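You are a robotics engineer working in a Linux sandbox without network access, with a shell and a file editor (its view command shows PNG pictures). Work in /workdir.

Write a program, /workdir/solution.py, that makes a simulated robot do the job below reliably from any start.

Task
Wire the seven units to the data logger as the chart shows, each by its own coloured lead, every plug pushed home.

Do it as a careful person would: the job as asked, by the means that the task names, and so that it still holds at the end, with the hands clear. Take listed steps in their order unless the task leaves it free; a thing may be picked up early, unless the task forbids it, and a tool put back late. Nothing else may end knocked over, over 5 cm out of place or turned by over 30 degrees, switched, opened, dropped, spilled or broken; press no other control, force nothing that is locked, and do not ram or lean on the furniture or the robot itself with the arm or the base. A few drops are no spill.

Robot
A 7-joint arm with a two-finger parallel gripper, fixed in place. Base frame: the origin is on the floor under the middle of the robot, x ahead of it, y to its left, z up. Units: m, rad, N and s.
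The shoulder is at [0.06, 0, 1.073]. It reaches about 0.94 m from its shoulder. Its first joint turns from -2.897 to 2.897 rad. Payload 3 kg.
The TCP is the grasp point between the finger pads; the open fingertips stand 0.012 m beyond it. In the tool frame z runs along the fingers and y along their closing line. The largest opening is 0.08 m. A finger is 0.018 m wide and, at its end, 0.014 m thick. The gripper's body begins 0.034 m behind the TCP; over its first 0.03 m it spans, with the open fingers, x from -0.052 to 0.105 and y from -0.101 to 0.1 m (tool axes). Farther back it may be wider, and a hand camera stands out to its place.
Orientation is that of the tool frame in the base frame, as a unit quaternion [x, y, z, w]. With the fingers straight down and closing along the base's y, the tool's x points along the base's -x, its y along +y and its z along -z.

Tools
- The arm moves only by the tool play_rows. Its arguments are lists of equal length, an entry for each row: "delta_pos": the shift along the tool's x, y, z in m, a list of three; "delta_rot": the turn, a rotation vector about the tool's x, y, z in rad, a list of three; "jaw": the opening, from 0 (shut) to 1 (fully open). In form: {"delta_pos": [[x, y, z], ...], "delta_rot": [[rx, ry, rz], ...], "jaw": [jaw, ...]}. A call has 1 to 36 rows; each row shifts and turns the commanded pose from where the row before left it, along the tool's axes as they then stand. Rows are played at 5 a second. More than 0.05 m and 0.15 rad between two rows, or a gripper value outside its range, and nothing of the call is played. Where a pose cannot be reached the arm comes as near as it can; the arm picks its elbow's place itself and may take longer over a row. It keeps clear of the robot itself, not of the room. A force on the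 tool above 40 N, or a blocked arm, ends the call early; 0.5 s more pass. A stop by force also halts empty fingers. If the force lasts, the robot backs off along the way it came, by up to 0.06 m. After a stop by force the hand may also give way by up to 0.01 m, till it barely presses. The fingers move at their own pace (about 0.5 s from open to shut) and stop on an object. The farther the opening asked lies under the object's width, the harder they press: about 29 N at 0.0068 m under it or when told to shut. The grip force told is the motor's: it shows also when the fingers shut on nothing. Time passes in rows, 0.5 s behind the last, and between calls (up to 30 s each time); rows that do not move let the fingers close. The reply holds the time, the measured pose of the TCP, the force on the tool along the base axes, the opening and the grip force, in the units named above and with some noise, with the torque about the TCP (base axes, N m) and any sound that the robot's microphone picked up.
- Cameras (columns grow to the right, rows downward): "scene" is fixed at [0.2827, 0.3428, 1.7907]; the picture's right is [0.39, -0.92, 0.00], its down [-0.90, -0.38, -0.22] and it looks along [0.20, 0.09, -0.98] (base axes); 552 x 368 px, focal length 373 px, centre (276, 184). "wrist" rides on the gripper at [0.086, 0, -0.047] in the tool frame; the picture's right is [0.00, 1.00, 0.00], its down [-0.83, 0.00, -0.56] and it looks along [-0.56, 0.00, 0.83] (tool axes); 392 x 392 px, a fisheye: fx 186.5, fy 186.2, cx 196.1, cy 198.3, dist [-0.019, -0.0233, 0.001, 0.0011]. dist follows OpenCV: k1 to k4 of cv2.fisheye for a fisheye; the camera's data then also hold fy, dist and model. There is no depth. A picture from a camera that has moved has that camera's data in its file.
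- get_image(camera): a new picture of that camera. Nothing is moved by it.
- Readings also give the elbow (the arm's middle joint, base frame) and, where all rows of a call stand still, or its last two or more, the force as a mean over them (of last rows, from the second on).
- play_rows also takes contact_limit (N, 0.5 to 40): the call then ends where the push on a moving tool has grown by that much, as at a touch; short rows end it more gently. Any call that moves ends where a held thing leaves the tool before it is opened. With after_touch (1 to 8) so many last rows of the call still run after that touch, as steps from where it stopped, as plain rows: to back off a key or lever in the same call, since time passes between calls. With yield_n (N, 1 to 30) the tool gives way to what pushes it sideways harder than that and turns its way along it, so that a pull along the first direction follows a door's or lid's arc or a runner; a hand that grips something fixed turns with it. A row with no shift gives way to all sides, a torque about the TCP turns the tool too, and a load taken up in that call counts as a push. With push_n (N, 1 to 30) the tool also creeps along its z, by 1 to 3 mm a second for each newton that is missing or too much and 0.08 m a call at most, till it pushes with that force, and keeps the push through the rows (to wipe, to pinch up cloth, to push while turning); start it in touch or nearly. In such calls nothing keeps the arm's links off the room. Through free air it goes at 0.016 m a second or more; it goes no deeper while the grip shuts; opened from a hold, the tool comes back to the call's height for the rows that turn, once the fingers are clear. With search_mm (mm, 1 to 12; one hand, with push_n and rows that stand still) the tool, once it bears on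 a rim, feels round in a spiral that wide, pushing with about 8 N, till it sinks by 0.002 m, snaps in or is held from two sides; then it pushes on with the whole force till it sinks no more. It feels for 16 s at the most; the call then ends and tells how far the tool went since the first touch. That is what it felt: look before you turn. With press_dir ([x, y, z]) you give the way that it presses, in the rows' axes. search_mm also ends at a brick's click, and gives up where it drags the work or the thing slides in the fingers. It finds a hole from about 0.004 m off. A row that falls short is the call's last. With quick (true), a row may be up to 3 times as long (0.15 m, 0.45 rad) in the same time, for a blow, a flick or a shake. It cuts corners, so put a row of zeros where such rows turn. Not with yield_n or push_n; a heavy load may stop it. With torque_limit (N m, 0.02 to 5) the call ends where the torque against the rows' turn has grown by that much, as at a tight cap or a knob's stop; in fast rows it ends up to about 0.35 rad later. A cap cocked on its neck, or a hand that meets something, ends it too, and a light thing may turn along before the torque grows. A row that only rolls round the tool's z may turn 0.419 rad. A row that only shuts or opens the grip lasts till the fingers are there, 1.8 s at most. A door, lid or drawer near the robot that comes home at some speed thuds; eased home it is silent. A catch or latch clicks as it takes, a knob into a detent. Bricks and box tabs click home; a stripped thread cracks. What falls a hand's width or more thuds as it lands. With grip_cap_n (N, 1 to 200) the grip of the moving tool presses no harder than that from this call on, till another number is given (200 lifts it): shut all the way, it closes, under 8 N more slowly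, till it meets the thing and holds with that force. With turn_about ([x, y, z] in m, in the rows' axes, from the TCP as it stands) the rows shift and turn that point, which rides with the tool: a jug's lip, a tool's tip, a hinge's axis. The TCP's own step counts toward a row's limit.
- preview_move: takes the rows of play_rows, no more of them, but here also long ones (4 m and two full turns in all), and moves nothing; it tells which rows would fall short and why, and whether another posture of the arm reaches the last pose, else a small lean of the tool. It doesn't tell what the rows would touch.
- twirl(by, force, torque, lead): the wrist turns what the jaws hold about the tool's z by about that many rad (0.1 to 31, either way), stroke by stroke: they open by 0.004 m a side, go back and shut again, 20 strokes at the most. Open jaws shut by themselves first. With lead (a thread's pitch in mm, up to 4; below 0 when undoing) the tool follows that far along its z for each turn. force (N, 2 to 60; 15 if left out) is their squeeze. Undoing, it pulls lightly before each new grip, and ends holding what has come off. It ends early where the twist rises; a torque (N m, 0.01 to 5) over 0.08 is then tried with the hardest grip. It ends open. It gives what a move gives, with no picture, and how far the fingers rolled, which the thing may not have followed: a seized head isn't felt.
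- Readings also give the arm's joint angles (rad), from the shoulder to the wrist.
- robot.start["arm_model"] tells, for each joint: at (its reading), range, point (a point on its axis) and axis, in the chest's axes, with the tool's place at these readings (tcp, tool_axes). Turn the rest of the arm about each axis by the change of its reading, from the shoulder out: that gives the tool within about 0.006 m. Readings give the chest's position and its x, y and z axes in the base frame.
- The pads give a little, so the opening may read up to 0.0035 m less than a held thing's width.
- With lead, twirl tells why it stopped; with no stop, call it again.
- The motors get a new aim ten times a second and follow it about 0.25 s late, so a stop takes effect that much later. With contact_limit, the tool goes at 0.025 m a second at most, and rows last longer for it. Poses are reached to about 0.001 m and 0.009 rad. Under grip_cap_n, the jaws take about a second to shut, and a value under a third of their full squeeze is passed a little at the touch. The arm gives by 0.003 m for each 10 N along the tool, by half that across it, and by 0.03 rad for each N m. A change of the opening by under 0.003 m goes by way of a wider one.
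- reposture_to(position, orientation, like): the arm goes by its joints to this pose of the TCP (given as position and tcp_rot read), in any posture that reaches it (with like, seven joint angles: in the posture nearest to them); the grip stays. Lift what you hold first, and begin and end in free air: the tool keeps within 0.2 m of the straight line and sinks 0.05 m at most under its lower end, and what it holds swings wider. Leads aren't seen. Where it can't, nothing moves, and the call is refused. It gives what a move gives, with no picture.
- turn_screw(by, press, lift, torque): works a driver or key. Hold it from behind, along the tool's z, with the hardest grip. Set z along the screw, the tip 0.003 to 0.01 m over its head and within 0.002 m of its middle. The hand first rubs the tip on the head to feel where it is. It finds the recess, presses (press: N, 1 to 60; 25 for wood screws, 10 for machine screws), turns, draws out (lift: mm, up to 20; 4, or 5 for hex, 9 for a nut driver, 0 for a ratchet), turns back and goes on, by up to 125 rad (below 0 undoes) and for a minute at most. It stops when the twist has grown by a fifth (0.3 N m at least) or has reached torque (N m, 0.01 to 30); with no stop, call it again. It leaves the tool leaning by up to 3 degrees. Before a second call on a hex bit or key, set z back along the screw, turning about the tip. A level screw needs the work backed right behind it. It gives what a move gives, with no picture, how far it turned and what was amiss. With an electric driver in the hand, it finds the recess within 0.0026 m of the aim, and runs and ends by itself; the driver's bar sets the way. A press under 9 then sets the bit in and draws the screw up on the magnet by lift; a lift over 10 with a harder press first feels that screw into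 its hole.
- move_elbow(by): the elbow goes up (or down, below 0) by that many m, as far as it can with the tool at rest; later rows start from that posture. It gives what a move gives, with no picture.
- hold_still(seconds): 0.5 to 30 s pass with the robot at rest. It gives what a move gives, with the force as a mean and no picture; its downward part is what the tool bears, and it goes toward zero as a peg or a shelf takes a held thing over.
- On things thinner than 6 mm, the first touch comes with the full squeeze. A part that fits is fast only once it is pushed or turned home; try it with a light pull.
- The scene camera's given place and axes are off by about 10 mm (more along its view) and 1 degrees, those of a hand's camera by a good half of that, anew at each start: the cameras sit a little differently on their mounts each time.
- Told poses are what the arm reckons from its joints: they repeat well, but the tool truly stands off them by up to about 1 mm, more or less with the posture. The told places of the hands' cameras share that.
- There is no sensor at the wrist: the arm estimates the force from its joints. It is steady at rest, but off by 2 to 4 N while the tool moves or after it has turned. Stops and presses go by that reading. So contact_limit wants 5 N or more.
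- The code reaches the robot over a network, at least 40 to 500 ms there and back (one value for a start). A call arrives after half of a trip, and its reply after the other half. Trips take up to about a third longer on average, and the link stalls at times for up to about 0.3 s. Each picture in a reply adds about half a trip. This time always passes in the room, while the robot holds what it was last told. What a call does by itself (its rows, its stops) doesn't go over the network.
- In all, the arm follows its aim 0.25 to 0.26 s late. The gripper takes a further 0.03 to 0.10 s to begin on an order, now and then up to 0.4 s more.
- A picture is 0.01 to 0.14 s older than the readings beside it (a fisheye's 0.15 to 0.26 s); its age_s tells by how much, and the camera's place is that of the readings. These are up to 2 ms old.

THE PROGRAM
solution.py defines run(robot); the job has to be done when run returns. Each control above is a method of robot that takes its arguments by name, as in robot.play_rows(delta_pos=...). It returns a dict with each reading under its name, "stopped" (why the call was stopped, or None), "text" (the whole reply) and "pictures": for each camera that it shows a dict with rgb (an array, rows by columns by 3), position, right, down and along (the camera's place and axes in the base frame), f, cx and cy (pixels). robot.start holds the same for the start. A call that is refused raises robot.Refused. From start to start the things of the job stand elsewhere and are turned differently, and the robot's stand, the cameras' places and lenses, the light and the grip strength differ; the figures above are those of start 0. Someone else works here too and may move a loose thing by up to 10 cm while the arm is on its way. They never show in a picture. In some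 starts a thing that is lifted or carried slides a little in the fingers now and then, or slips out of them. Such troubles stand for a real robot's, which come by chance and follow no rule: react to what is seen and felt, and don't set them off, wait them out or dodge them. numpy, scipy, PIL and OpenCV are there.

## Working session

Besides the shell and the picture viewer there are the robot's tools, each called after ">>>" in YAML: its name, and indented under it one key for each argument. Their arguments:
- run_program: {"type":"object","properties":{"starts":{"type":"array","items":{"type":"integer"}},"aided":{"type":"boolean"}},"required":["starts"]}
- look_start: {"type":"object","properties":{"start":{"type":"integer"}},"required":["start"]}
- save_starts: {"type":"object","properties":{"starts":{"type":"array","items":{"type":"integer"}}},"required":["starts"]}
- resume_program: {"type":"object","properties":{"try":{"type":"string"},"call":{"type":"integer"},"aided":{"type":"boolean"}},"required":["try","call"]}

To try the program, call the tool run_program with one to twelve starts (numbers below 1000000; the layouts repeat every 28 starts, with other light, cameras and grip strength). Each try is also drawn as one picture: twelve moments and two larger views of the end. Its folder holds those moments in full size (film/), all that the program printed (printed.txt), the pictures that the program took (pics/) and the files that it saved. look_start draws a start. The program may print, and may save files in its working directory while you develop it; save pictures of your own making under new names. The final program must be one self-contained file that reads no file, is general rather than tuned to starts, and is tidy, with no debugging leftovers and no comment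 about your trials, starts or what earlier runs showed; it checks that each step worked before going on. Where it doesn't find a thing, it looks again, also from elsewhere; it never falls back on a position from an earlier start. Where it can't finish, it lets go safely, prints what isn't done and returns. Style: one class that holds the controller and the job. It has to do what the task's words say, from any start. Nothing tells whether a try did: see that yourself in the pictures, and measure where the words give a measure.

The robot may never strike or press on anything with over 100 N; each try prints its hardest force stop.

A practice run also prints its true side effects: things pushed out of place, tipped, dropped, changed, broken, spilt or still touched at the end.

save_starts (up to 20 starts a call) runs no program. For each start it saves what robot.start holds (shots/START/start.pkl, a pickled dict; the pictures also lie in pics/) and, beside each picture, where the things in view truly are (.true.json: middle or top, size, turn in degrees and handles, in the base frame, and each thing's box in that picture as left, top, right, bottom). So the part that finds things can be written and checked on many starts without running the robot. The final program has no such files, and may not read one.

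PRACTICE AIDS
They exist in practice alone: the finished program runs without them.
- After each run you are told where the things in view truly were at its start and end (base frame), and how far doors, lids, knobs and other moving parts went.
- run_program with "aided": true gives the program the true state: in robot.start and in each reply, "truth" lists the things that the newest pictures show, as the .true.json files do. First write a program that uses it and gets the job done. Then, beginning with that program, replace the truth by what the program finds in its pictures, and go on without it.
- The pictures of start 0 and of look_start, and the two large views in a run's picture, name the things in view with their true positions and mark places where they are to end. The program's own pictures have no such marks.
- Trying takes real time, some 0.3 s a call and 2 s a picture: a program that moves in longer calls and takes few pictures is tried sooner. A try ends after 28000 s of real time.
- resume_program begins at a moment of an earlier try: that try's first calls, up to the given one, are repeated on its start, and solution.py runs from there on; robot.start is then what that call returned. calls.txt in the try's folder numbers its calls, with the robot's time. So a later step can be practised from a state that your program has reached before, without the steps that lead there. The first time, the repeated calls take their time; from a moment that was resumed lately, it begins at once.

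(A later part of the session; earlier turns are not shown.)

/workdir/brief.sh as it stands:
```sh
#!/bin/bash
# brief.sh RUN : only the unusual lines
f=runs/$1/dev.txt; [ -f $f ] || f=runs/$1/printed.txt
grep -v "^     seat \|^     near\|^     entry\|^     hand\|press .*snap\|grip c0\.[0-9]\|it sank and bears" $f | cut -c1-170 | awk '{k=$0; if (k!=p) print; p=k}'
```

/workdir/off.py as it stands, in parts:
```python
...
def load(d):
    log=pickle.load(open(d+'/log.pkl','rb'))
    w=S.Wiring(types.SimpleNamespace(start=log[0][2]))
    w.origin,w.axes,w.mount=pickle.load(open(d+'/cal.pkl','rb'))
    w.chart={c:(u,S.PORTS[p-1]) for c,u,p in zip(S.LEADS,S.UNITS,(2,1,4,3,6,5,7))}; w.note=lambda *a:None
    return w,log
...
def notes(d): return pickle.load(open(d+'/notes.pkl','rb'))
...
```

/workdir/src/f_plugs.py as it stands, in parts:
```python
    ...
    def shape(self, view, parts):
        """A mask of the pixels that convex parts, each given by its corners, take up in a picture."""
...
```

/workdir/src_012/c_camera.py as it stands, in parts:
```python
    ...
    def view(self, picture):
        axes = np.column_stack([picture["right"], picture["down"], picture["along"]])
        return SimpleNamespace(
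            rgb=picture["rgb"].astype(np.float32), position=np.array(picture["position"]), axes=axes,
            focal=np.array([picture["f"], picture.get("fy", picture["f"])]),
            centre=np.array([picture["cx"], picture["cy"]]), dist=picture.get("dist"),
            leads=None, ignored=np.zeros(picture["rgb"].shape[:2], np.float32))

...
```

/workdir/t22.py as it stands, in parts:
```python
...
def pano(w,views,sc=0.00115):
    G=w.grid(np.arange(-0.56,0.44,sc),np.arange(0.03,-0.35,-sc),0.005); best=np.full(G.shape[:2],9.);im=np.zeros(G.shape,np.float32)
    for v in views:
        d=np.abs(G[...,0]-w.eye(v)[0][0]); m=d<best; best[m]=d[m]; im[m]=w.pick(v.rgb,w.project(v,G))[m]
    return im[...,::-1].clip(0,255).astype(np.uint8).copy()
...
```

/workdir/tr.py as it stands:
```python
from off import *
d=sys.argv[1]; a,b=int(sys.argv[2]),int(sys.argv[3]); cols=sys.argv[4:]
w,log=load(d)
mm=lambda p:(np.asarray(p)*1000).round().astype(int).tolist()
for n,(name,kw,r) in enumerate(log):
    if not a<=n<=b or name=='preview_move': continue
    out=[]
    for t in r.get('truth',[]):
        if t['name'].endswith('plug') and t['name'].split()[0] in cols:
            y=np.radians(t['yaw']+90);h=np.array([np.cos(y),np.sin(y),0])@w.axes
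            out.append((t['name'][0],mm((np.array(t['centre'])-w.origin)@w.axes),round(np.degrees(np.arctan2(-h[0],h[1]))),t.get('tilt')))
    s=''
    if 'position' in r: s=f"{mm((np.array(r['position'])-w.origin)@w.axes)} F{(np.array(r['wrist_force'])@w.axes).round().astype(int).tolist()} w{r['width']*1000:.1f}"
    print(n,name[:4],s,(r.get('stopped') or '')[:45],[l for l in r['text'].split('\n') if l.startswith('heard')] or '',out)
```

```bash
cd /workdir && ./brief.sh 016_start34 | head -150; grep -h "^order" runs/016*/dev.txt
```

```text
frame [0.6565 0.3757 0.7414] mount [0.7, -0.4, 9.1, -0.7, 7.3, -0.8]
order ('yellow', 'purple', 'white', 'blue', 'green', 'red', 'orange') {('yellow', 'blue'): 1.0, ('yellow', 'red'): 0.3, ('purple', 'white'): 1.1, ('purple', 'orange'): 1.
     search [-0.8, 3.0, -0.0] snap [0.9, -1.8, -1.4]
[158] t=246 white->port 6 at [160.3, -51.0] 35 m0.97 grip c20.1 h9 d1 hold c4.2 h-20 d187
     search [-0.9, -0.4, 0.7] snap [1.6, 0.6, -1.6]
[183] t=282 white->port 6 at [158.9, -31.6] 24 m0.97 grip c120.7 h-1 d1 hold c10.2 h-1 d56
   DRAW [183] t=282 white [158.9, -31.6] c10.2 h-1 d56  to [148.9, -80.0]
   [198] HEARD ['heard: pop']
   REFIT white [243.6, -67.6, 8.9] m0.48
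[205] t=314 white->port 6 at [243.6, -67.6] -46 m0.48 grip c9.9 h-20 d6 RUN50 hold c1.1 h-23 d39 fl3
   DRAW [205] t=314 white [243.6, -67.6] c1.1 h-23 d39 fl3  to [293.6, -100.0]
something lies in the way of the fingers at the white lead
the white plug has come out of SONAR
   REFIT white [243.5, -65.1, 6.0] m0.54
[236] t=351 white->port 6 at [243.5, -65.1] -44 m0.54 grip c7.7 h-18 d6 sh RUN50 hold c3.1 h-26 d39 fl2
   DRAW [236] t=351 white [243.5, -65.1] c3.1 h-26 d39 fl2  to [303.5, -80.0]
something lies in the way of the fingers at the white lead
   REFIT white [243.5, -66.9, 8.0] m0.46
[253] t=373 white->port 6 at [243.5, -66.9] -46 m0.46 grip c8.1 h-20 d6 RUN50 hold c5.0 h-23 d39 fl3
   DRAW [253] t=373 white [243.5, -66.9] c5.0 h-23 d39 fl3  to [293.5, -100.0]
something lies in the way of the fingers at the white lead
   REFIT white [243.6, -67.4, 8.8] m0.49
[270] t=394 white->port 6 at [243.6, -67.4] -46 m0.49 grip c7.5 h-20 d6 RUN50 hold c6.8 h-121 d154 fl27
the fingers closed to 0.0109 m on the white plug
   REFIT white [236.1, -90.2, 5.4] m0.60
[297] t=434 white->port 6 at [236.1, -90.2] -25 m0.60 grip c8.5 h-25 d2 hold c3.5 h-94 d139 fl20
   DRAW [297] t=434 white [236.1, -90.2] c3.5 h-94 d139 fl20  to [196.1, -100.0]
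[316] t=469 white->port 6 at [218.8, -79.5] -48 m0.69 grip c15.9 h-31 d6 RUN50 hold c0.9 h-42 d35 fl5
[316] t=469 white->SONAR at [226.8, -111.5] -38 m0.68 grip c18.6 h-12 d6 hold c12.9 h-38 d26 fl3
   DRAW [316] t=469 white [218.8, -79.5] c0.9 h-42 d35 fl5  to [298.8, -80.0]
[435] t=654 red->port 2 at [-251.9, -115.0] 53 m0.94 grip c8.7 h44 d2 hold c2.3 h56 d112 fl19
   DRAW [435] t=654 red [-251.9, -115.0] c2.3 h56 d112 fl19  to [-331.9, -160.0]
the red cable no longer lies where it did
[448] t=671 red->port 2 at [-252.0, -115.2] 53 m0.96 grip c8.3 h45 d3 hold c4.2 h53 d108 fl21
   DRAW [448] t=671 red [-252.0, -115.2] c4.2 h53 d108 fl21  to [-332.0, -160.0]
the red cable no longer lies where it did
[461] t=689 red->port 2 at [-251.9, -115.1] 54 m0.95 grip c8.3 h45 d2 hold c4.6 h25 d25
   DRAW [461] t=689 red [-251.9, -115.1] c4.6 h25 d25  to [-331.9, -160.0]
[480] t=717 red->BEACON at [-362.7, -159.6] 51 m0.95 grip c16.1 h77 d1 hold c2.9 h51 d25
[480] t=717 red->port 2 at [-331.4, -160.7] 41 m0.96 grip c10.4 h58 d6 RUN35 hold c2.1 h55 d100
   DRAW [480] t=717 red [-331.4, -160.7] c2.1 h55 d100  to [-371.4, -110.0]
[499] t=750 red->port 2 at [-357.4, -177.7] 96 m0.90 grip c1.1 h79 d0 hold c0.9 h96 d32
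     press [-0.9, -4.2, -0.6]  [-1.6, -6.2, 2.1]
     regrip [-0.6, -8.3, -1.0]  [-1.9, -5.7, 1.3]
the red plug did not go home in port 2
   REFIT red [-82.6, -94.0, 11.9] m0.81
[540] t=813 red->BEACON at [-137.2, -96.4] 109 m0.88 grip None hold c2.8 h-31 d74 fl17
[540] t=813 red->port 2 at [-82.6, -94.0] 23 m0.81 grip c5.2 h23 d3 RUN20 hold c2.5 h-0 d67 fl15
   DRAW [540] t=813 red [-137.2, -96.4] c2.8 h-31 d74 fl17  to [-27.2, -200.0]
[562] t=847 red->BEACON at [-114.6, -77.3] 50 m0.72 grip c11.8 h25 d6 sh RUN35 hold c0.9 h42 d35 fl19
[562] t=847 red->port 2 at [-76.1, -192.0] 117 m0.93 grip c5.8 h117 d6 sh RUN35 hold c0.8 h117 d28
   DRAW [562] t=847 red [-114.6, -77.3] c0.9 h42 d35 fl19  to [-4.6, -140.0]
[584] t=880 red->BEACON at [-82.6, -188.5] 118 m0.93 grip c11.1 h109 d6 sh RUN35 hold c3.2 h-56 d44
     search [-0.1, -6.9, 5.9]  [1.1, -1.7, -2.2]
     press [-0.1, -6.8, 5.9]  [0.4, -4.7, 1.6]
     regrip [-0.4, -0.4, -4.8] snap [-3.8, -2.5, 0.4]
[619] t=937 orange->port 7 at [256.4, -157.9] -1 m0.73 grip c10.3 h-1 d6 sh RUN50 hold c1.9 h-1 d88
   DRAW [619] t=937 orange [256.4, -157.9] c1.9 h-1 d88  to [286.4, -190.0]
[638] t=967 orange->port 7 at [242.1, -161.0] -6 m0.84 grip c6.4 h-6 d6 RUN20 hold c2.0 h-9 d28
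[670] t=1012 orange->port 7 at [242.9, -159.4] -7 m0.77 grip c8.0 h-7 d6 RUN20 hold c1.4 h-7 d28
   DRAW [670] t=1012 orange [242.9, -159.4] c1.4 h-7 d28  to [272.9, -190.0]
the fingers closed to 0.0000 m on the orange lead
[687] t=1034 orange->port 7 at [236.0, -155.0] 32 m0.81 grip c5.2 h32 d6 RUN35 hold c0.7 h32 d14
   DRAW [687] t=1034 orange [236.0, -155.0] c0.7 h32 d14  to [266.0, -180.0]
     search [-0.5, 0.7, 0.1] snap [-2.8, 0.6, 1.0]
[731] t=1105 white->port 6 at [240.9, -70.2] -2 m0.70 grip c8.6 h-2 d2 hold c1.9 h-39 d89 fl15
the fingers closed to 0.0112 m on the white plug
   REFIT white [276.2, -116.3, 11.0] m0.92
[753] t=1137 white->port 6 at [230.4, -71.8] -25 m0.87 grip c1.2 h-16 d3 hold c0.8 h-16 d27 fl12
[753] t=1137 white->SONAR at [276.2, -116.3] -72 m0.92 grip c12.0 h-47 d6 RUN20 hold c0.9 h-67 d31 fl23
     search [-1.6, -2.9, 2.5]  [-2.1, -1.3, -0.4]
     press [-1.4, -2.5, 2.7]  [-0.5, -2.8, 0.6]
     regrip [-0.5, -0.3, -1.8] snap [-0.8, -4.6, -0.7]
   REFIT white [277.2, -111.7, 13.7] m0.90
[786] t=1197 white->SONAR at [277.2, -111.7] -88 m0.90 grip None hold c0.9 h-73 d30 fl27
   DRAW [786] t=1197 white [277.2, -111.7] c0.9 h-73 d30 fl27  to [320.0, -170.0]
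   REFIT white [321.0, -223.4, 13.0] m0.77
     search [-2.6, -8.7, 2.6]  [-1.8, -5.8, -3.3]
the white plug did not find the mouth of SONAR
the fingers closed to 0.0112 m on the white plug
   REFIT white [261.8, -143.3, 14.8] m0.71
[860] t=1319 white->SONAR at [261.8, -143.3] -39 m0.71 grip c10.1 h-39 d2 hold c0.6 h-39 d12 fl13
   DRAW [860] t=1319 white [261.8, -143.3] c0.6 h-39 d12 fl13  to [201.8, -100.0]
the fingers closed to 0.0112 m on the white plug
   REFIT white [237.1, -58.9, 21.8] m0.42
[928] t=1414 white->SONAR at [154.0, -187.3] 163 m0.00 grip None hold c2.9 h57 d81 fl26
   DRAW [928] t=1414 white [154.0, -187.3] c2.9 h57 d81 fl26 rev to [84.0, -190.0]
   [935] HEARD ['heard: pop']
   [937] t=1433.8 stop: stopped in row 1: the force on the tool passed its limit at 40 N (the readings a [1.0, 1.8, 0.8]
the white plug has come out of port 6
   REFIT red [-83.0, -186.5, 11.4] m0.93
[964] t=1464 red->BEACON at [-83.0, -186.5] 127 m0.93 grip c12.2 h118 d2 hold c1.3 h101 d55
   DRAW [964] t=1464 red [-83.0, -186.5] c1.3 h101 d55  to [-43.0, -200.0]
   REFIT white [-78.1, -17.4, 3.4] m-0.02
[1041] t=1577 white->port 6 at [-119.1, -110.0] 63 m0.00 grip None hold c2.5 h45 d25 fl29
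[1041] t=1577 white->port 6 at [82.4, -51.1] -94 m0.00 grip None hold c2.1 h-29 d81 fl41
   DRAW [1041] t=1577 white [-119.1, -110.0] c2.5 h45 d25 fl29  to [-59.1, -180.0]
[1063] t=1609 white->SONAR at [89.9, -115.3] -75 m0.95 grip None hold c1.4 h-32 d58
   DRAW [1063] t=1609 white [89.9, -115.3] c1.4 h-32 d58  to [129.9, -100.0]
[1082] t=1638 white->port 6 at [157.1, -93.6] -89 m0.82 grip None hold c1.9 h-28 d43 fl2
   DRAW [1082] t=1638 white [157.1, -93.6] c1.9 h-28 d43 fl2  to [237.1, -170.0]
the fingers closed to 0.0000 m on the white lead
[1099] t=1661 white->port 6 at [156.4, -86.2] -88 m0.87 grip None hold c2.3 h-28 d36 fl2
   DRAW [1099] t=1661 white [156.4, -86.2] c2.3 h-28 d36 fl2  to [236.4, -170.0]
something lies in the way of the fingers at the white lead
[1116] t=1682 white->port 6 at [156.5, -86.0] -89 m0.86 grip None hold c2.2 h-29 d58 fl2
   DRAW [1116] t=1682 white [156.5, -86.0] c2.2 h-29 d58 fl2  to [236.5, -170.0]
   REFIT white [508.5, -13.6, 6.1] m0.05
   REFIT white [237.4, -238.6, 3.9] m0.46
the fingers closed to 0.0112 m on the white plug
[1192] t=1785 white->port 6 at [197.7, -151.9] 0 m0.72 grip c2.7 h0 d3 sh RUN20 hold c0.8 h-9 d28 fl2
the fingers closed to 0.0112 m on the white plug
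Not done: the white lead is not plugged into port 6.
Not done: the white lead is not plugged into SONAR.
order ('blue', 'orange', 'red', 'yellow', 'purple', 'white', 'green') {('blue', 'yellow'): 1.2, ('orange', 'purple'): 0.8, ('red', 'yellow'): 0.2, ('red', 'green'): 0.9, ('yellow', 'purple'): 0.4, ('purple', 'white'): 1.4}
order ('purple', 'white', 'orange', 'yellow', 'blue', 'green', 'red') {('purple', 'orange'): 0.2, ('yellow', 'blue'): 0.7, ('yellow', 'red'): 1.5, ('blue', 'red'): 0.2, ('green', 'red'): 0.6}
order ('purple', 'yellow', 'blue', 'red', 'green', 'white', 'orange') {('purple', 'white'): 1.3, ('yellow', 'blue'): 0.3, ('yellow', 'red'): 0.3, ('red', 'green'): 1.3, ('white', 'orange'): 0.4}
order ('yellow', 'purple', 'white', 'blue', 'green', 'red', 'orange') {('yellow', 'blue'): 1.0, ('yellow', 'red'): 0.3, ('purple', 'white'): 1.1, ('purple', 'orange'): 1.2, ('white', 'orange'): 0.3, ('blue', 'red'): 0.4, ('green', 'red'): 1.3}
order ('yellow', 'blue', 'green', 'red', 'purple', 'white', 'orange') {('yellow', 'red'): 1.2, ('green', 'red'): 0.8, ('purple', 'white'): 2.1}
order ('purple', 'yellow', 'white', 'blue', 'red', 'green', 'orange') {('purple', 'white'): 0.2, ('yellow', 'red'): 0.8, ('blue', 'red'): 0.5}
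```

```bash
cd /workdir && cat t22.py; for r in 9 11 29 33 35; do echo == $r; ./brief.sh 016_start$r | cut -c1-140 | head -50; done
```

```text
from off import *
def pano(w,views,sc=0.00115):
    G=w.grid(np.arange(-0.56,0.44,sc),np.arange(0.03,-0.35,-sc),0.005); best=np.full(G.shape[:2],9.);im=np.zeros(G.shape,np.float32)
    for v in views:
        d=np.abs(G[...,0]-w.eye(v)[0][0]); m=d<best; best[m]=d[m]; im[m]=w.pick(v.rgb,w.project(v,G))[m]
    return im[...,::-1].clip(0,255).astype(np.uint8).copy()
if __name__=='__main__':
    ims=[]
    for s in sys.argv[1:]:
        w,log=load('runs/'+s); n=[x[1] for x in notes('runs/'+s) if x[0]=='order'][0]
        vs=[w.view(r['pictures']['wrist']) for k,(nm,kw,r) in enumerate(log[:n+1]) if nm=='get_image'][-3:]
        im=pano(w,vs); cv2.putText(im,s,(5,20),0,0.6,(0,255,255),2); ims.append(im)
    cv2.imwrite('v/a.png',np.vstack([np.hstack(ims[i:i+2]) for i in range(0,len(ims),2)]))
== 9
frame [0.654  0.3075 0.7422] mount [8.1, 2.3, -2.0, -5.3, -6.8, 0.5]
order ('purple', 'yellow', 'white', 'blue', 'red', 'green', 'orange') {('purple', 'white'): 0.2, ('yellow', 'red'): 0.8, ('blue', 'red'): 0.
[158] t=215 white->port 6 at [152.9, -16.1] 14 m0.96 grip None hold c1.0 h-1 d28
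     search [1.5, -1.4, 0.9] snap [-0.2, -3.0, -1.9]
[183] t=248 white->port 6 at [151.3, -16.1] 6 m0.95 grip None hold c1.2 h1 d48
   DRAW [183] t=248 white [151.3, -16.1] c1.2 h1 d48  to [151.3, -80.0]
[277] t=369 red->port 2 at [-282.5, -65.3] 52 m0.96 grip None hold c6.7 h9 d25
[302] t=403 red->port 2 at [-294.2, -43.8] 58 m0.95 grip None hold c3.5 h-48 d157
   DRAW [302] t=403 red [-294.2, -43.8] c3.5 h-48 d157  to [-334.2, -80.0]
[324] t=438 red->port 2 at [-192.4, -129.4] -65 m0.82 grip c8.6 h-56 d3 sh RUN50 hold c0.9 h-59 d28
   DRAW [324] t=438 red [-192.4, -129.4] c0.9 h-59 d28  to [-152.4, -110.0]
     search [1.5, 0.9, -0.4] snap [0.1, -1.9, -0.8]
     search [1.7, 2.3, 0.5] snap [-0.1, 1.7, -0.8]
[447] t=604 orange->12 V at [358.0, -59.5] -36 m0.93 grip c1.2 h-10 d3 hold c1.0 h-22 d28
== 11
frame [0.5488 0.3407 0.7418] mount [2.9, 2.6, 6.1, -9.3, -0.8, 2.2]
order ('blue', 'orange', 'red', 'yellow', 'purple', 'white', 'green') {('blue', 'yellow'): 1.2, ('orange', 'purple'): 0.8, ('red', 'yellow')
     search [0.2, 0.6, 0.8] snap [1.0, -3.3, -1.6]
[239] t=350 yellow->port 4 at [-73.0, -19.7] -44 m0.89 grip None hold c6.1 h-13 d60 fl3
   DRAW [239] t=350 yellow [-73.0, -19.7] c6.1 h-13 d60 fl3  to [-43.0, -200.0]
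the fingers closed to 0.0000 m on the yellow lead
[256] t=370 yellow->port 4 at [-72.8, -19.0] -44 m0.88 grip None hold c4.7 h-15 d60
   DRAW [256] t=370 yellow [-72.8, -19.0] c4.7 h-15 d60  to [-42.8, -200.0]
[300] t=436 purple->port 5 at [32.6, -73.8] -69 m0.95 grip None hold c14.1 h-23 d28
[300] t=436 purple->TRACKER at [65.6, -110.2] -69 m0.96 grip c1.5 h-43 d3 hold c1.2 h-52 d40
[350] t=511 white->SONAR at [247.9, -68.4] 14 m0.87 grip c5.9 h14 d6 RUN50 hold c1.6 h14 d56
[375] t=546 white->SONAR at [249.0, -65.6] 13 m0.89 grip c6.8 h13 d6 RUN50 hold c3.3 h4 d56
   DRAW [375] t=546 white [249.0, -65.6] c3.3 h4 d56  to [189.0, -80.0]
     search [0.7, -1.3, 1.2]  [-1.3, 2.5, 0.0]
[421] t=615 green->FORCE at [-377.6, -135.8] 2 m0.95 grip c10.8 h2 d3 sh RUN50 hold c1.2 h2 d48
[421] t=615 green->port 1 at [-349.3, -153.1] 16 m0.96 grip c2.0 h16 d6 RUN20 hold c0.8 h16 d28
== 29
frame [0.6555 0.4469 0.7393] mount [3.1, 3.3, 1.5, -6.2, 5.0, -5.5]
order ('purple', 'white', 'orange', 'yellow', 'blue', 'green', 'red') {('purple', 'orange'): 0.2, ('yellow', 'blue'): 0.7, ('yellow', 'red')
[58] t=74 purple->port 5 at [37.9, -32.7] -28 m0.91 grip c1.2 h-2 d2 hold c1.0 h-17 d28
[83] t=110 purple->port 5 at [41.8, -31.0] 26 m0.95 grip c1.2 h1 d3 hold c1.0 h15 d28
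[189] t=244 orange->12 V at [351.9, -51.1] -34 m0.90 grip c1.2 h-9 d3 hold c1.0 h-20 d28
[266] t=346 blue->CAMERA at [-186.9, -72.2] -14 m0.94 grip c17.9 h-14 d6 sh RUN20 hold c4.2 h-11 d32
[266] t=346 blue->port 3 at [-166.4, -65.3] -10 m0.92 grip c29.7 h-10 d6 sh RUN50 hold c3.1 h24 d158
   DRAW [266] t=346 blue [-166.4, -65.3] c3.1 h24 d158  to [-126.4, -80.0]
   REFIT blue [-184.1, -152.7, 13.4] m0.87
[288] t=377 blue->CAMERA at [-209.8, -88.7] 13 m0.94 grip c42.4 h39 d3 sh RUN35 hold c9.1 h-15 d25
[288] t=377 blue->port 3 at [-184.1, -152.7] 96 m0.87 grip c2.7 h79 d6 sh hold c0.6 h96 d14 fl5
     search [-0.1, -2.5, -2.1] snap [1.5, -0.6, 0.2]
[313] t=415 blue->CAMERA at [-210.5, -86.8] 21 m0.95 grip c33.5 h21 d6 sh RUN35 hold c9.9 h-7 d25
   DRAW [313] t=415 blue [-210.5, -86.8] c9.9 h-7 d25  to [-170.5, -90.0]
[382] t=505 green->FORCE at [-391.9, -59.0] 43 m0.94 grip c1.9 h17 d6 hold c1.4 h17 d28
[407] t=536 red->BEACON at [-268.6, -115.2] 21 m0.95 grip c19.7 h4 d6 sh RUN20 hold c2.5 h7 d128
[407] t=536 red->port 2 at [-258.1, -108.9] 26 m0.96 grip c17.9 h26 d6 sh RUN50 hold c2.7 h34 d136
   DRAW [407] t=536 red [-258.1, -108.9] c2.7 h34 d136  to [-328.1, -170.0]
   REFIT red [-315.3, -90.3, 4.2] m0.12
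[426] t=564 red->port 2 at [-308.8, -137.4] 96 m0.68 grip c12.3 h70 d2 hold c4.3 h-56 d25
   DRAW [426] t=564 red [-308.8, -137.4] c4.3 h-56 d25 rev to [-368.8, -120.0]
something lies in the way of the fingers at the red lead
[443] t=583 red->BEACON at [-311.2, -140.9] 75 m0.96 grip c4.4 h92 d2 hold c1.9 h69 d88 fl5
[443] t=583 red->port 2 at [-282.0, -119.1] 23 m0.95 grip c11.0 h14 d2 sh hold c1.6 h28 d76 fl6
   DRAW [443] t=583 red [-282.0, -119.1] c1.6 h28 d76 fl6  to [-372.0, -110.0]
[462] t=610 red->port 2 at [-325.7, -88.3] 1 m0.90 grip c3.8 h1 d3 sh RUN50 hold c1.4 h4 d60
[487] t=643 red->port 2 at [-315.1, -59.4] -15 m0.89 grip c9.3 h2 d6 sh hold c1.5 h-15 d68
   DRAW [487] t=643 red [-315.1, -59.4] c1.5 h-15 d68  to [-375.1, -80.0]
== 33
frame [0.5499 0.4131 0.7415] mount [7.3, -0.4, 11.0, -2.6, 3.0, 8.3]
order ('purple', 'yellow', 'blue', 'red', 'green', 'white', 'orange') {('purple', 'white'): 1.3, ('yellow', 'blue'): 0.3, ('yellow', 'red'):
[260] t=421 green->port 1 at [-382.1, -86.2] -4 m0.91 grip c2.8 h-4 d6 RUN35 hold c0.8 h-4 d28
[285] t=459 green->port 1 at [-382.4, -67.6] 57 m0.92 grip None hold c3.1 h5 d155
   DRAW [285] t=459 green [-382.4, -67.6] c3.1 h5 d155  to [-292.4, -90.0]
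   REFIT green [-305.6, -123.3, 12.3] m0.75
[304] t=491 green->port 1 at [-305.6, -123.3] -77 m0.75 grip c7.8 h-51 d6 sh RUN50 hold c1.2 h-11 d43 fl39
   DRAW [304] t=491 green [-305.6, -123.3] c1.2 h-11 d43 fl39  to [-295.6, -190.0]
     search [1.4, -4.1, 4.2]  [0.3, -0.1, 0.0]
     press [0.8, -3.4, 4.3]  [-0.8, -1.9, -0.8]
     regrip [0.6, 0.1, -1.6] snap [-0.8, -3.6, 2.1]
[373] t=603 white->SONAR at [214.6, -122.3] 6 m0.91 grip c8.8 h23 d2 hold c1.5 h8 d64
[398] t=643 white->SONAR at [223.7, -97.3] 3 m0.96 grip c7.7 h20 d1 hold c2.7 h3 d25
   DRAW [398] t=643 white [223.7, -97.3] c2.7 h3 d25  to [183.7, -100.0]
     search [1.0, -1.6, 1.1] snap [-0.6, -2.2, 0.6]
== 35
frame [0.6905 0.3401 0.7408] mount [1.1, 1.2, 8.4, -2.0, 3.4, -2.6]
order ('yellow', 'blue', 'green', 'red', 'purple', 'white', 'orange') {('yellow', 'red'): 1.2, ('green', 'red'): 0.8, ('purple', 'white'): 2
[86] t=113 yellow->port 4 at [11.4, -56.6] -41 m0.94 grip c1.2 h-15 d3 hold c1.0 h-29 d28
[186] t=248 green->FORCE at [-418.2, -57.5] 48 m0.95 grip None hold c1.5 h22 d32
   DRAW [186] t=248 green [-418.2, -57.5] c1.5 h22 d32  to [-418.2, -100.0]
[230] t=308 red->port 2 at [-218.3, -125.6] -6 m0.89 grip c7.0 h-6 d6 RUN35 hold c0.9 h-9 d32
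[255] t=341 red->port 2 at [-217.7, -123.0] -28 m0.82 grip c12.5 h-28 d6 RUN50 hold c1.4 h-36 d64
   DRAW [255] t=341 red [-217.7, -123.0] c1.4 h-36 d64  to [-217.7, -190.0]
[274] t=367 red->port 2 at [-191.0, -169.0] -30 m0.96 grip c1.4 h-30 d6 RUN20 hold c0.6 h-30 d9
[351] t=473 white->port 6 at [78.9, -165.3] -11 m0.93 grip c5.4 h-11 d6 RUN20 hold c0.8 h-11 d28
[351] t=473 white->SONAR at [123.3, -176.1] -12 m0.88 grip c2.4 h-37 d1 hold c1.1 h-12 d44
[376] t=507 white->port 6 at [59.6, -141.8] 41 m0.98 grip c9.2 h33 d2 hold c3.0 h67 d150
   DRAW [376] t=507 white [59.6, -141.8] c3.0 h67 d150  to [99.6, -80.0]
     search [-0.8, -8.6, 5.8]  [-0.6, -6.9, -0.2]
the white plug did not find the mouth of port 6
   REFIT white [94.8, -105.4, 11.8] m0.95
     search [0.5, -5.8, 4.3]  [-1.6, -3.3, 0.6]
     press [0.6, -5.3, 4.4]  [-0.4, -4.7, -0.1]
     regrip [0.2, 0.8, -2.0] snap [-3.7, -25.3, 4.1]
```

```bash
cd /workdir && cat > t26.py <<'E'
from t22 import *
ims=[]
for s in sys.argv[1:]:
    w,log=load('runs/'+s); o=[x for x in notes('runs/'+s) if x[0]=='order'][0]; n=o[1]
    vs=[w.view(r['pictures']['wrist']) for k,(nm,kw,r) in enumerate(log[:n+1]) if nm=='get_image'][-9:-6]
    im=pano(w,vs); im=(im*110./np.median(im)).clip(0,255).astype(np.uint8); cv2.putText(im,s+' '+' '.join(o[2][0]),(5,im.shape[0]-8),0,0.55,(0,255,255),1); ims.append(im)
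while len(ims)%2: ims.append(ims[0]*0)
cv2.imwrite('v/a.png',np.vstack([np.hstack(ims[i:i+2]) for i in range(0,len(ims),2)]))
E
python3 t26.py 016_start34 016_start29 016_start33 016_start35 016_start9 016_start11
```

```text
(no output)
```

View /workdir/v/a.png

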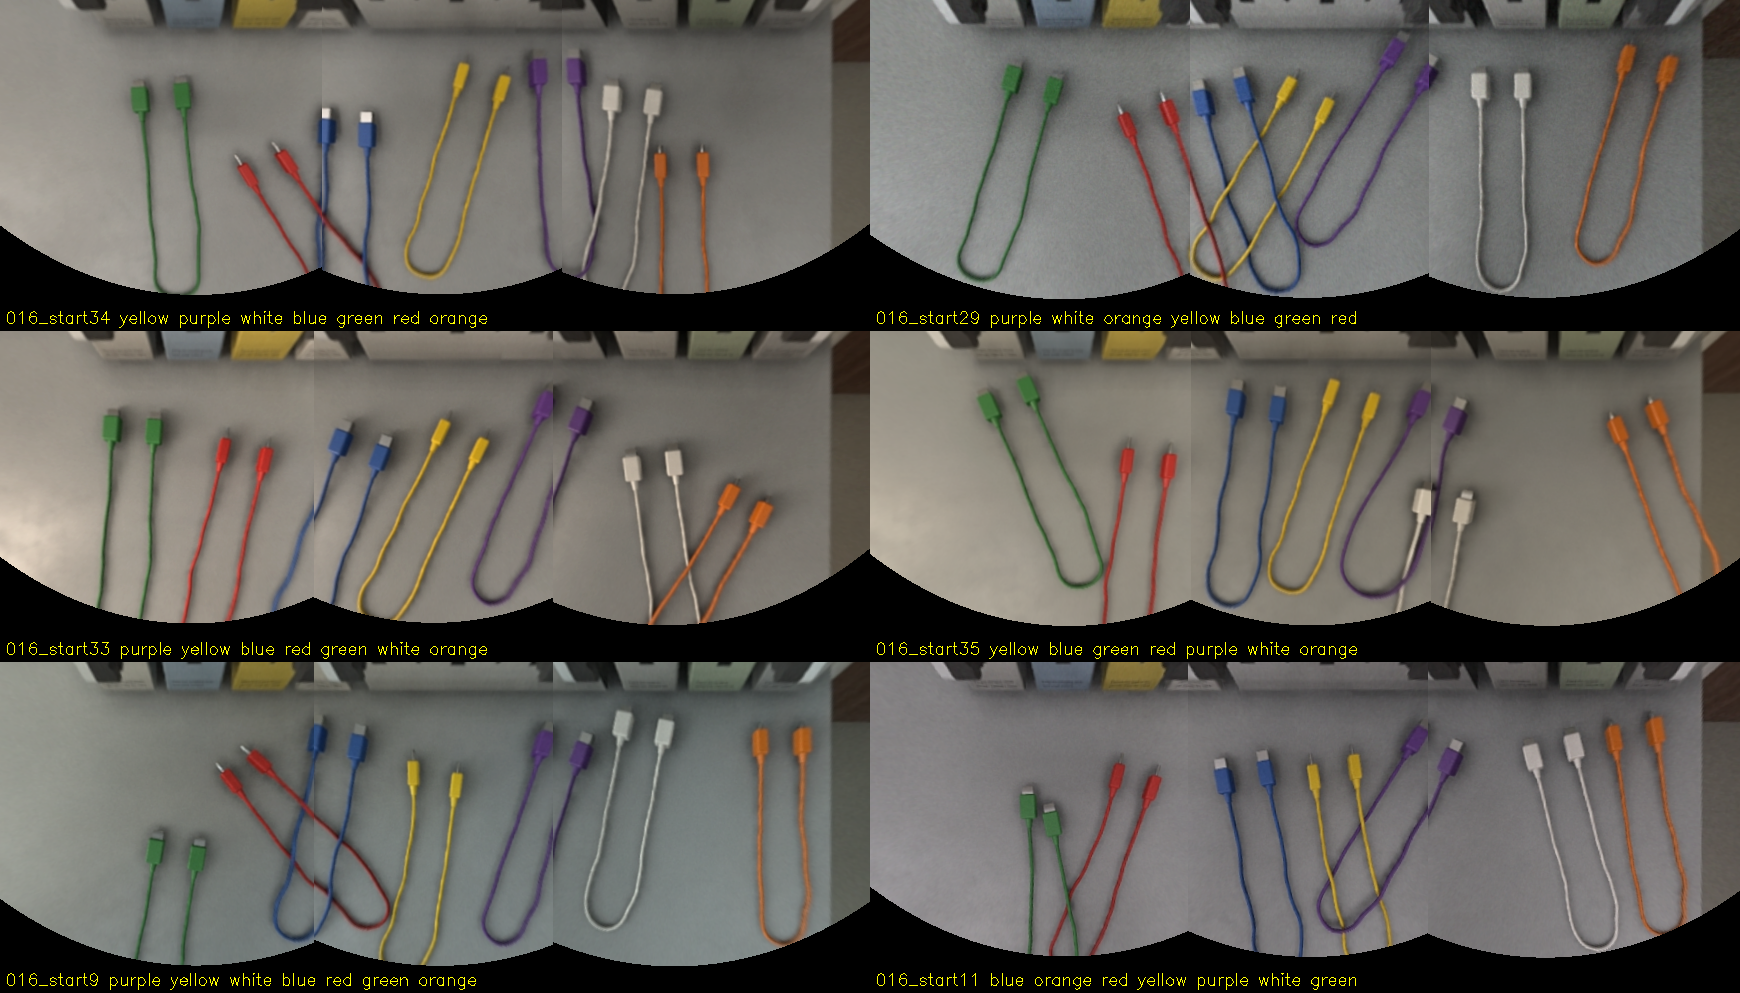

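```bash
cd /workdir && python3 sq.py 016_start34 100 320 0.15 && python3 tr.py runs/016_start34 183 201 white
```

```text
183 get_    [('w', [187, -15, 40], 0, 87), ('w', [158, -32, 5], 24, 90)]
184 play [180, -83, 80] F[2, 0, 2] w59.5   [('w', [187, -15, 40], 0, 87), ('w', [158, -32, 5], 24, 90)]
185 get_    [('w', [187, -15, 40], 0, 87), ('w', [158, -32, 5], 24, 90)]
186 play [183, -83, 68] F[2, 0, 1] w17.3   [('w', [187, -15, 40], 0, 87), ('w', [158, -32, 5], 24, 90)]
187 play [183, -83, 31] F[0, -1, 1] w17.3   [('w', [187, -15, 40], 0, 87), ('w', [158, -32, 5], 24, 90)]
188 play [183, -83, 13] F[1, 0, 0] w17.3   [('w', [187, -15, 40], 0, 87), ('w', [158, -32, 5], 24, 90)]
189 play [183, -83, 14] F[1, 1, 0] w2.7   [('w', [187, -15, 40], 0, 87), ('w', [183, -28, 5], -1, 90)]
190 play [149, -128, 33] F[1, 2, 0] w2.7   [('w', [185, -15, 40], -2, 86), ('w', [144, -74, 13], -18, 76)]
191 play [149, -136, 20] F[1, -1, -1] w2.7   [('w', [185, -15, 40], -3, 87), ('w', [144, -80, 10], 6, 89)]
192 play [149, -136, 21] F[1, -1, -1] w12.6   [('w', [185, -15, 40], -3, 87), ('w', [144, -77, 8], 11, 90)]
193 play [149, -142, 89] F[2, 1, -3] w12.6   [('w', [185, -15, 40], -3, 86), ('w', [134, -92, 20], -56, 44)]
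195 play [149, -53, 132] F[0, -2, 0] w79.6   [('w', [187, -15, 41], 0, 85), ('w', [173, -86, 27], -76, 13)]
196 get_    [('w', [187, -15, 41], 0, 85), ('w', [180, -81, 26], -75, 9)]
198 play [252, -53, 133] F[-1, 0, 1] w79.6  ['heard: pop'] [('w', [242, -69, 9], -47, 90), ('w', [249, -87, 8], -99, 90)]
199 get_    [('w', [242, -69, 9], -47, 90), ('w', [249, -87, 8], -97, 90)]
201 play [301, -92, 137] F[-1, -2, 0] w79.6   [('w', [242, -69, 9], -47, 90), ('w', [249, -87, 8], -97, 90)]
```

View /workdir/v/a.png

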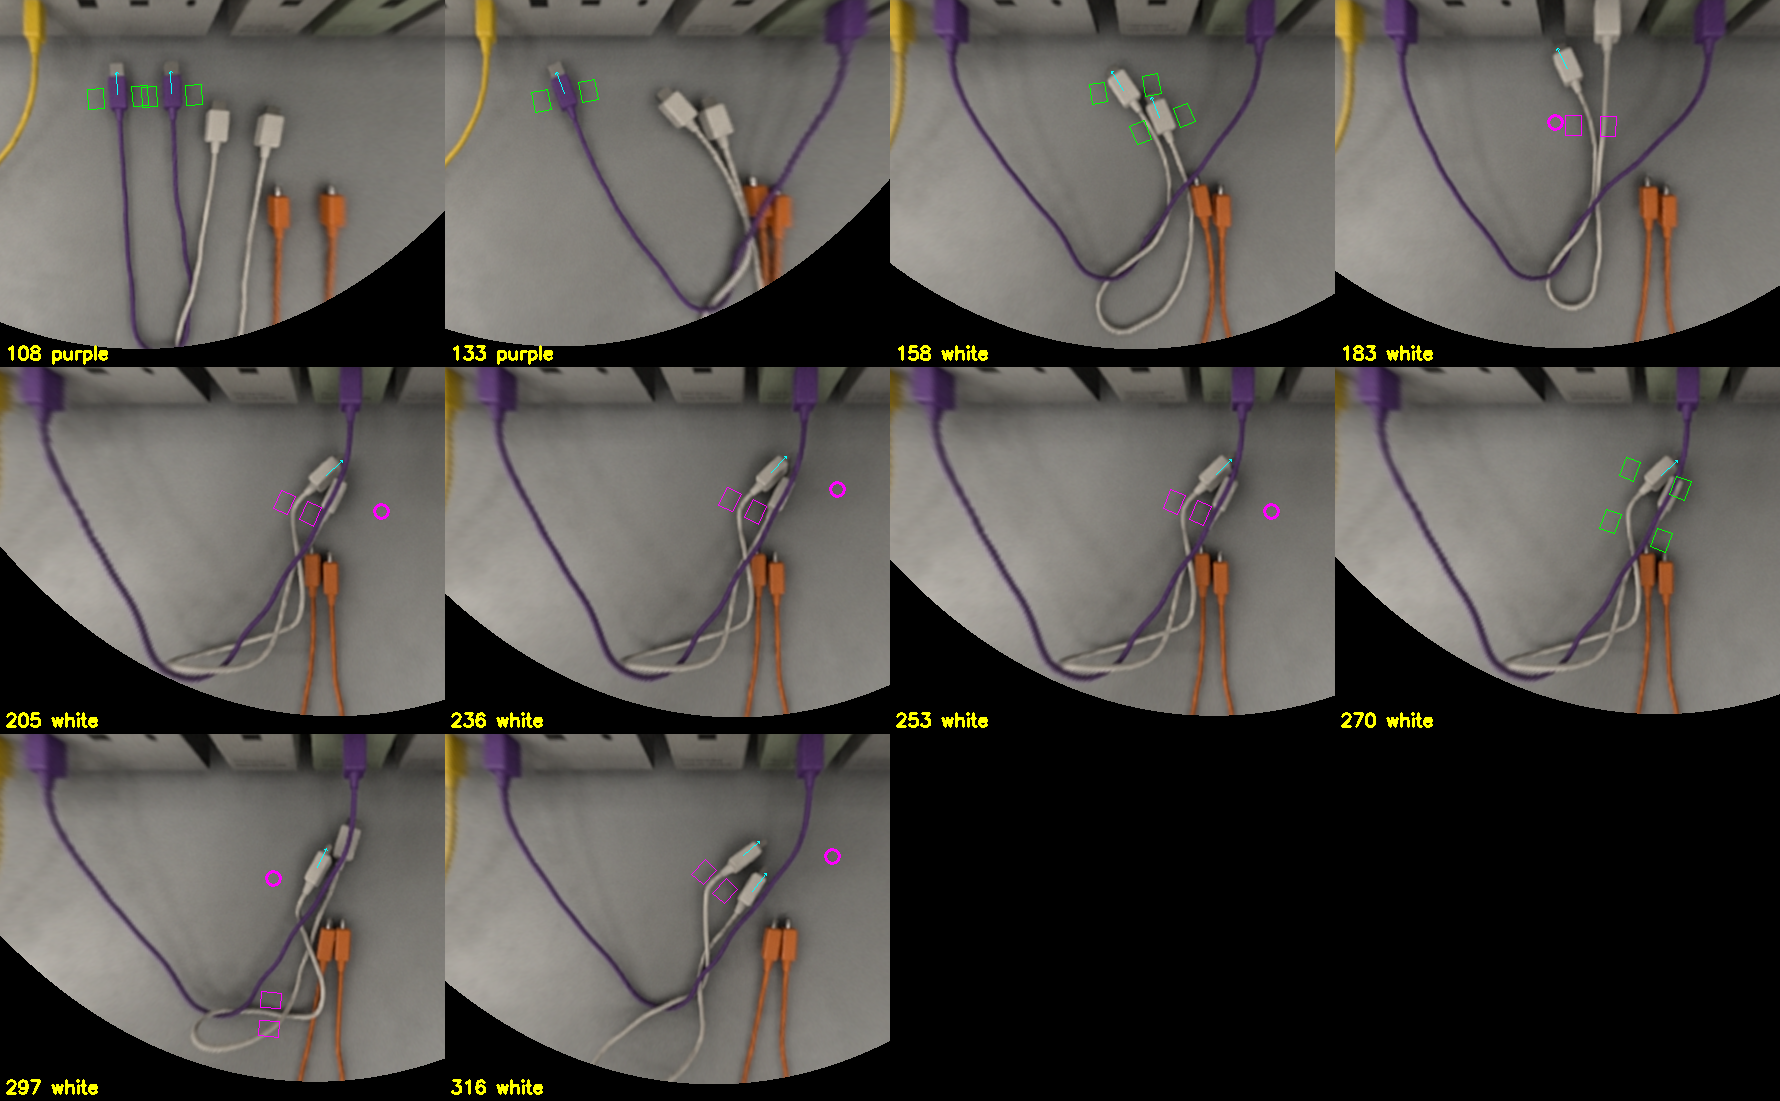

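```bash
cd /workdir && cat > t27.py <<'E'
from off import *
w,log=load('runs/'+sys.argv[1]); ims=[]
for n in map(int,sys.argv[2:]):
    r=log[n][2]; p=r.get('pictures',{}).get('wrist')
    if p is None: print(n,'no pic',log[n][0]); continue
    im=cv2.resize(p['rgb'][...,::-1],None,fx=1.5,fy=1.5,interpolation=cv2.INTER_CUBIC); cv2.putText(im,str(n),(5,20),0,0.7,(0,255,255),2); ims.append(im)
while len(ims)%3: ims.append(ims[0]*0)
cv2.imwrite('v/a.png',np.vstack([np.hstack(ims[i:i+3]) for i in range(0,len(ims),3)]))
E
python3 t27.py 016_start34 185 189 193 196 199 202; ls runs/016_start34 runs/016_start34/film | head -40
```

```text
189 no pic play_rows
193 no pic play_rows
runs/016_start34:
cal.pkl
calls.txt
dev.txt
film
film.png
log.pkl
notes.pkl
pics
printed.txt
solution.py

runs/016_start34/film:
00_0s.png
01_50s.png
02_104s.png
03_168s.png
04_266s.png
05_409s.png
06_663s.png
07_819s.png
08_1012s.png
09_1247s.png
10_1536s.png
11_1832s.png
```

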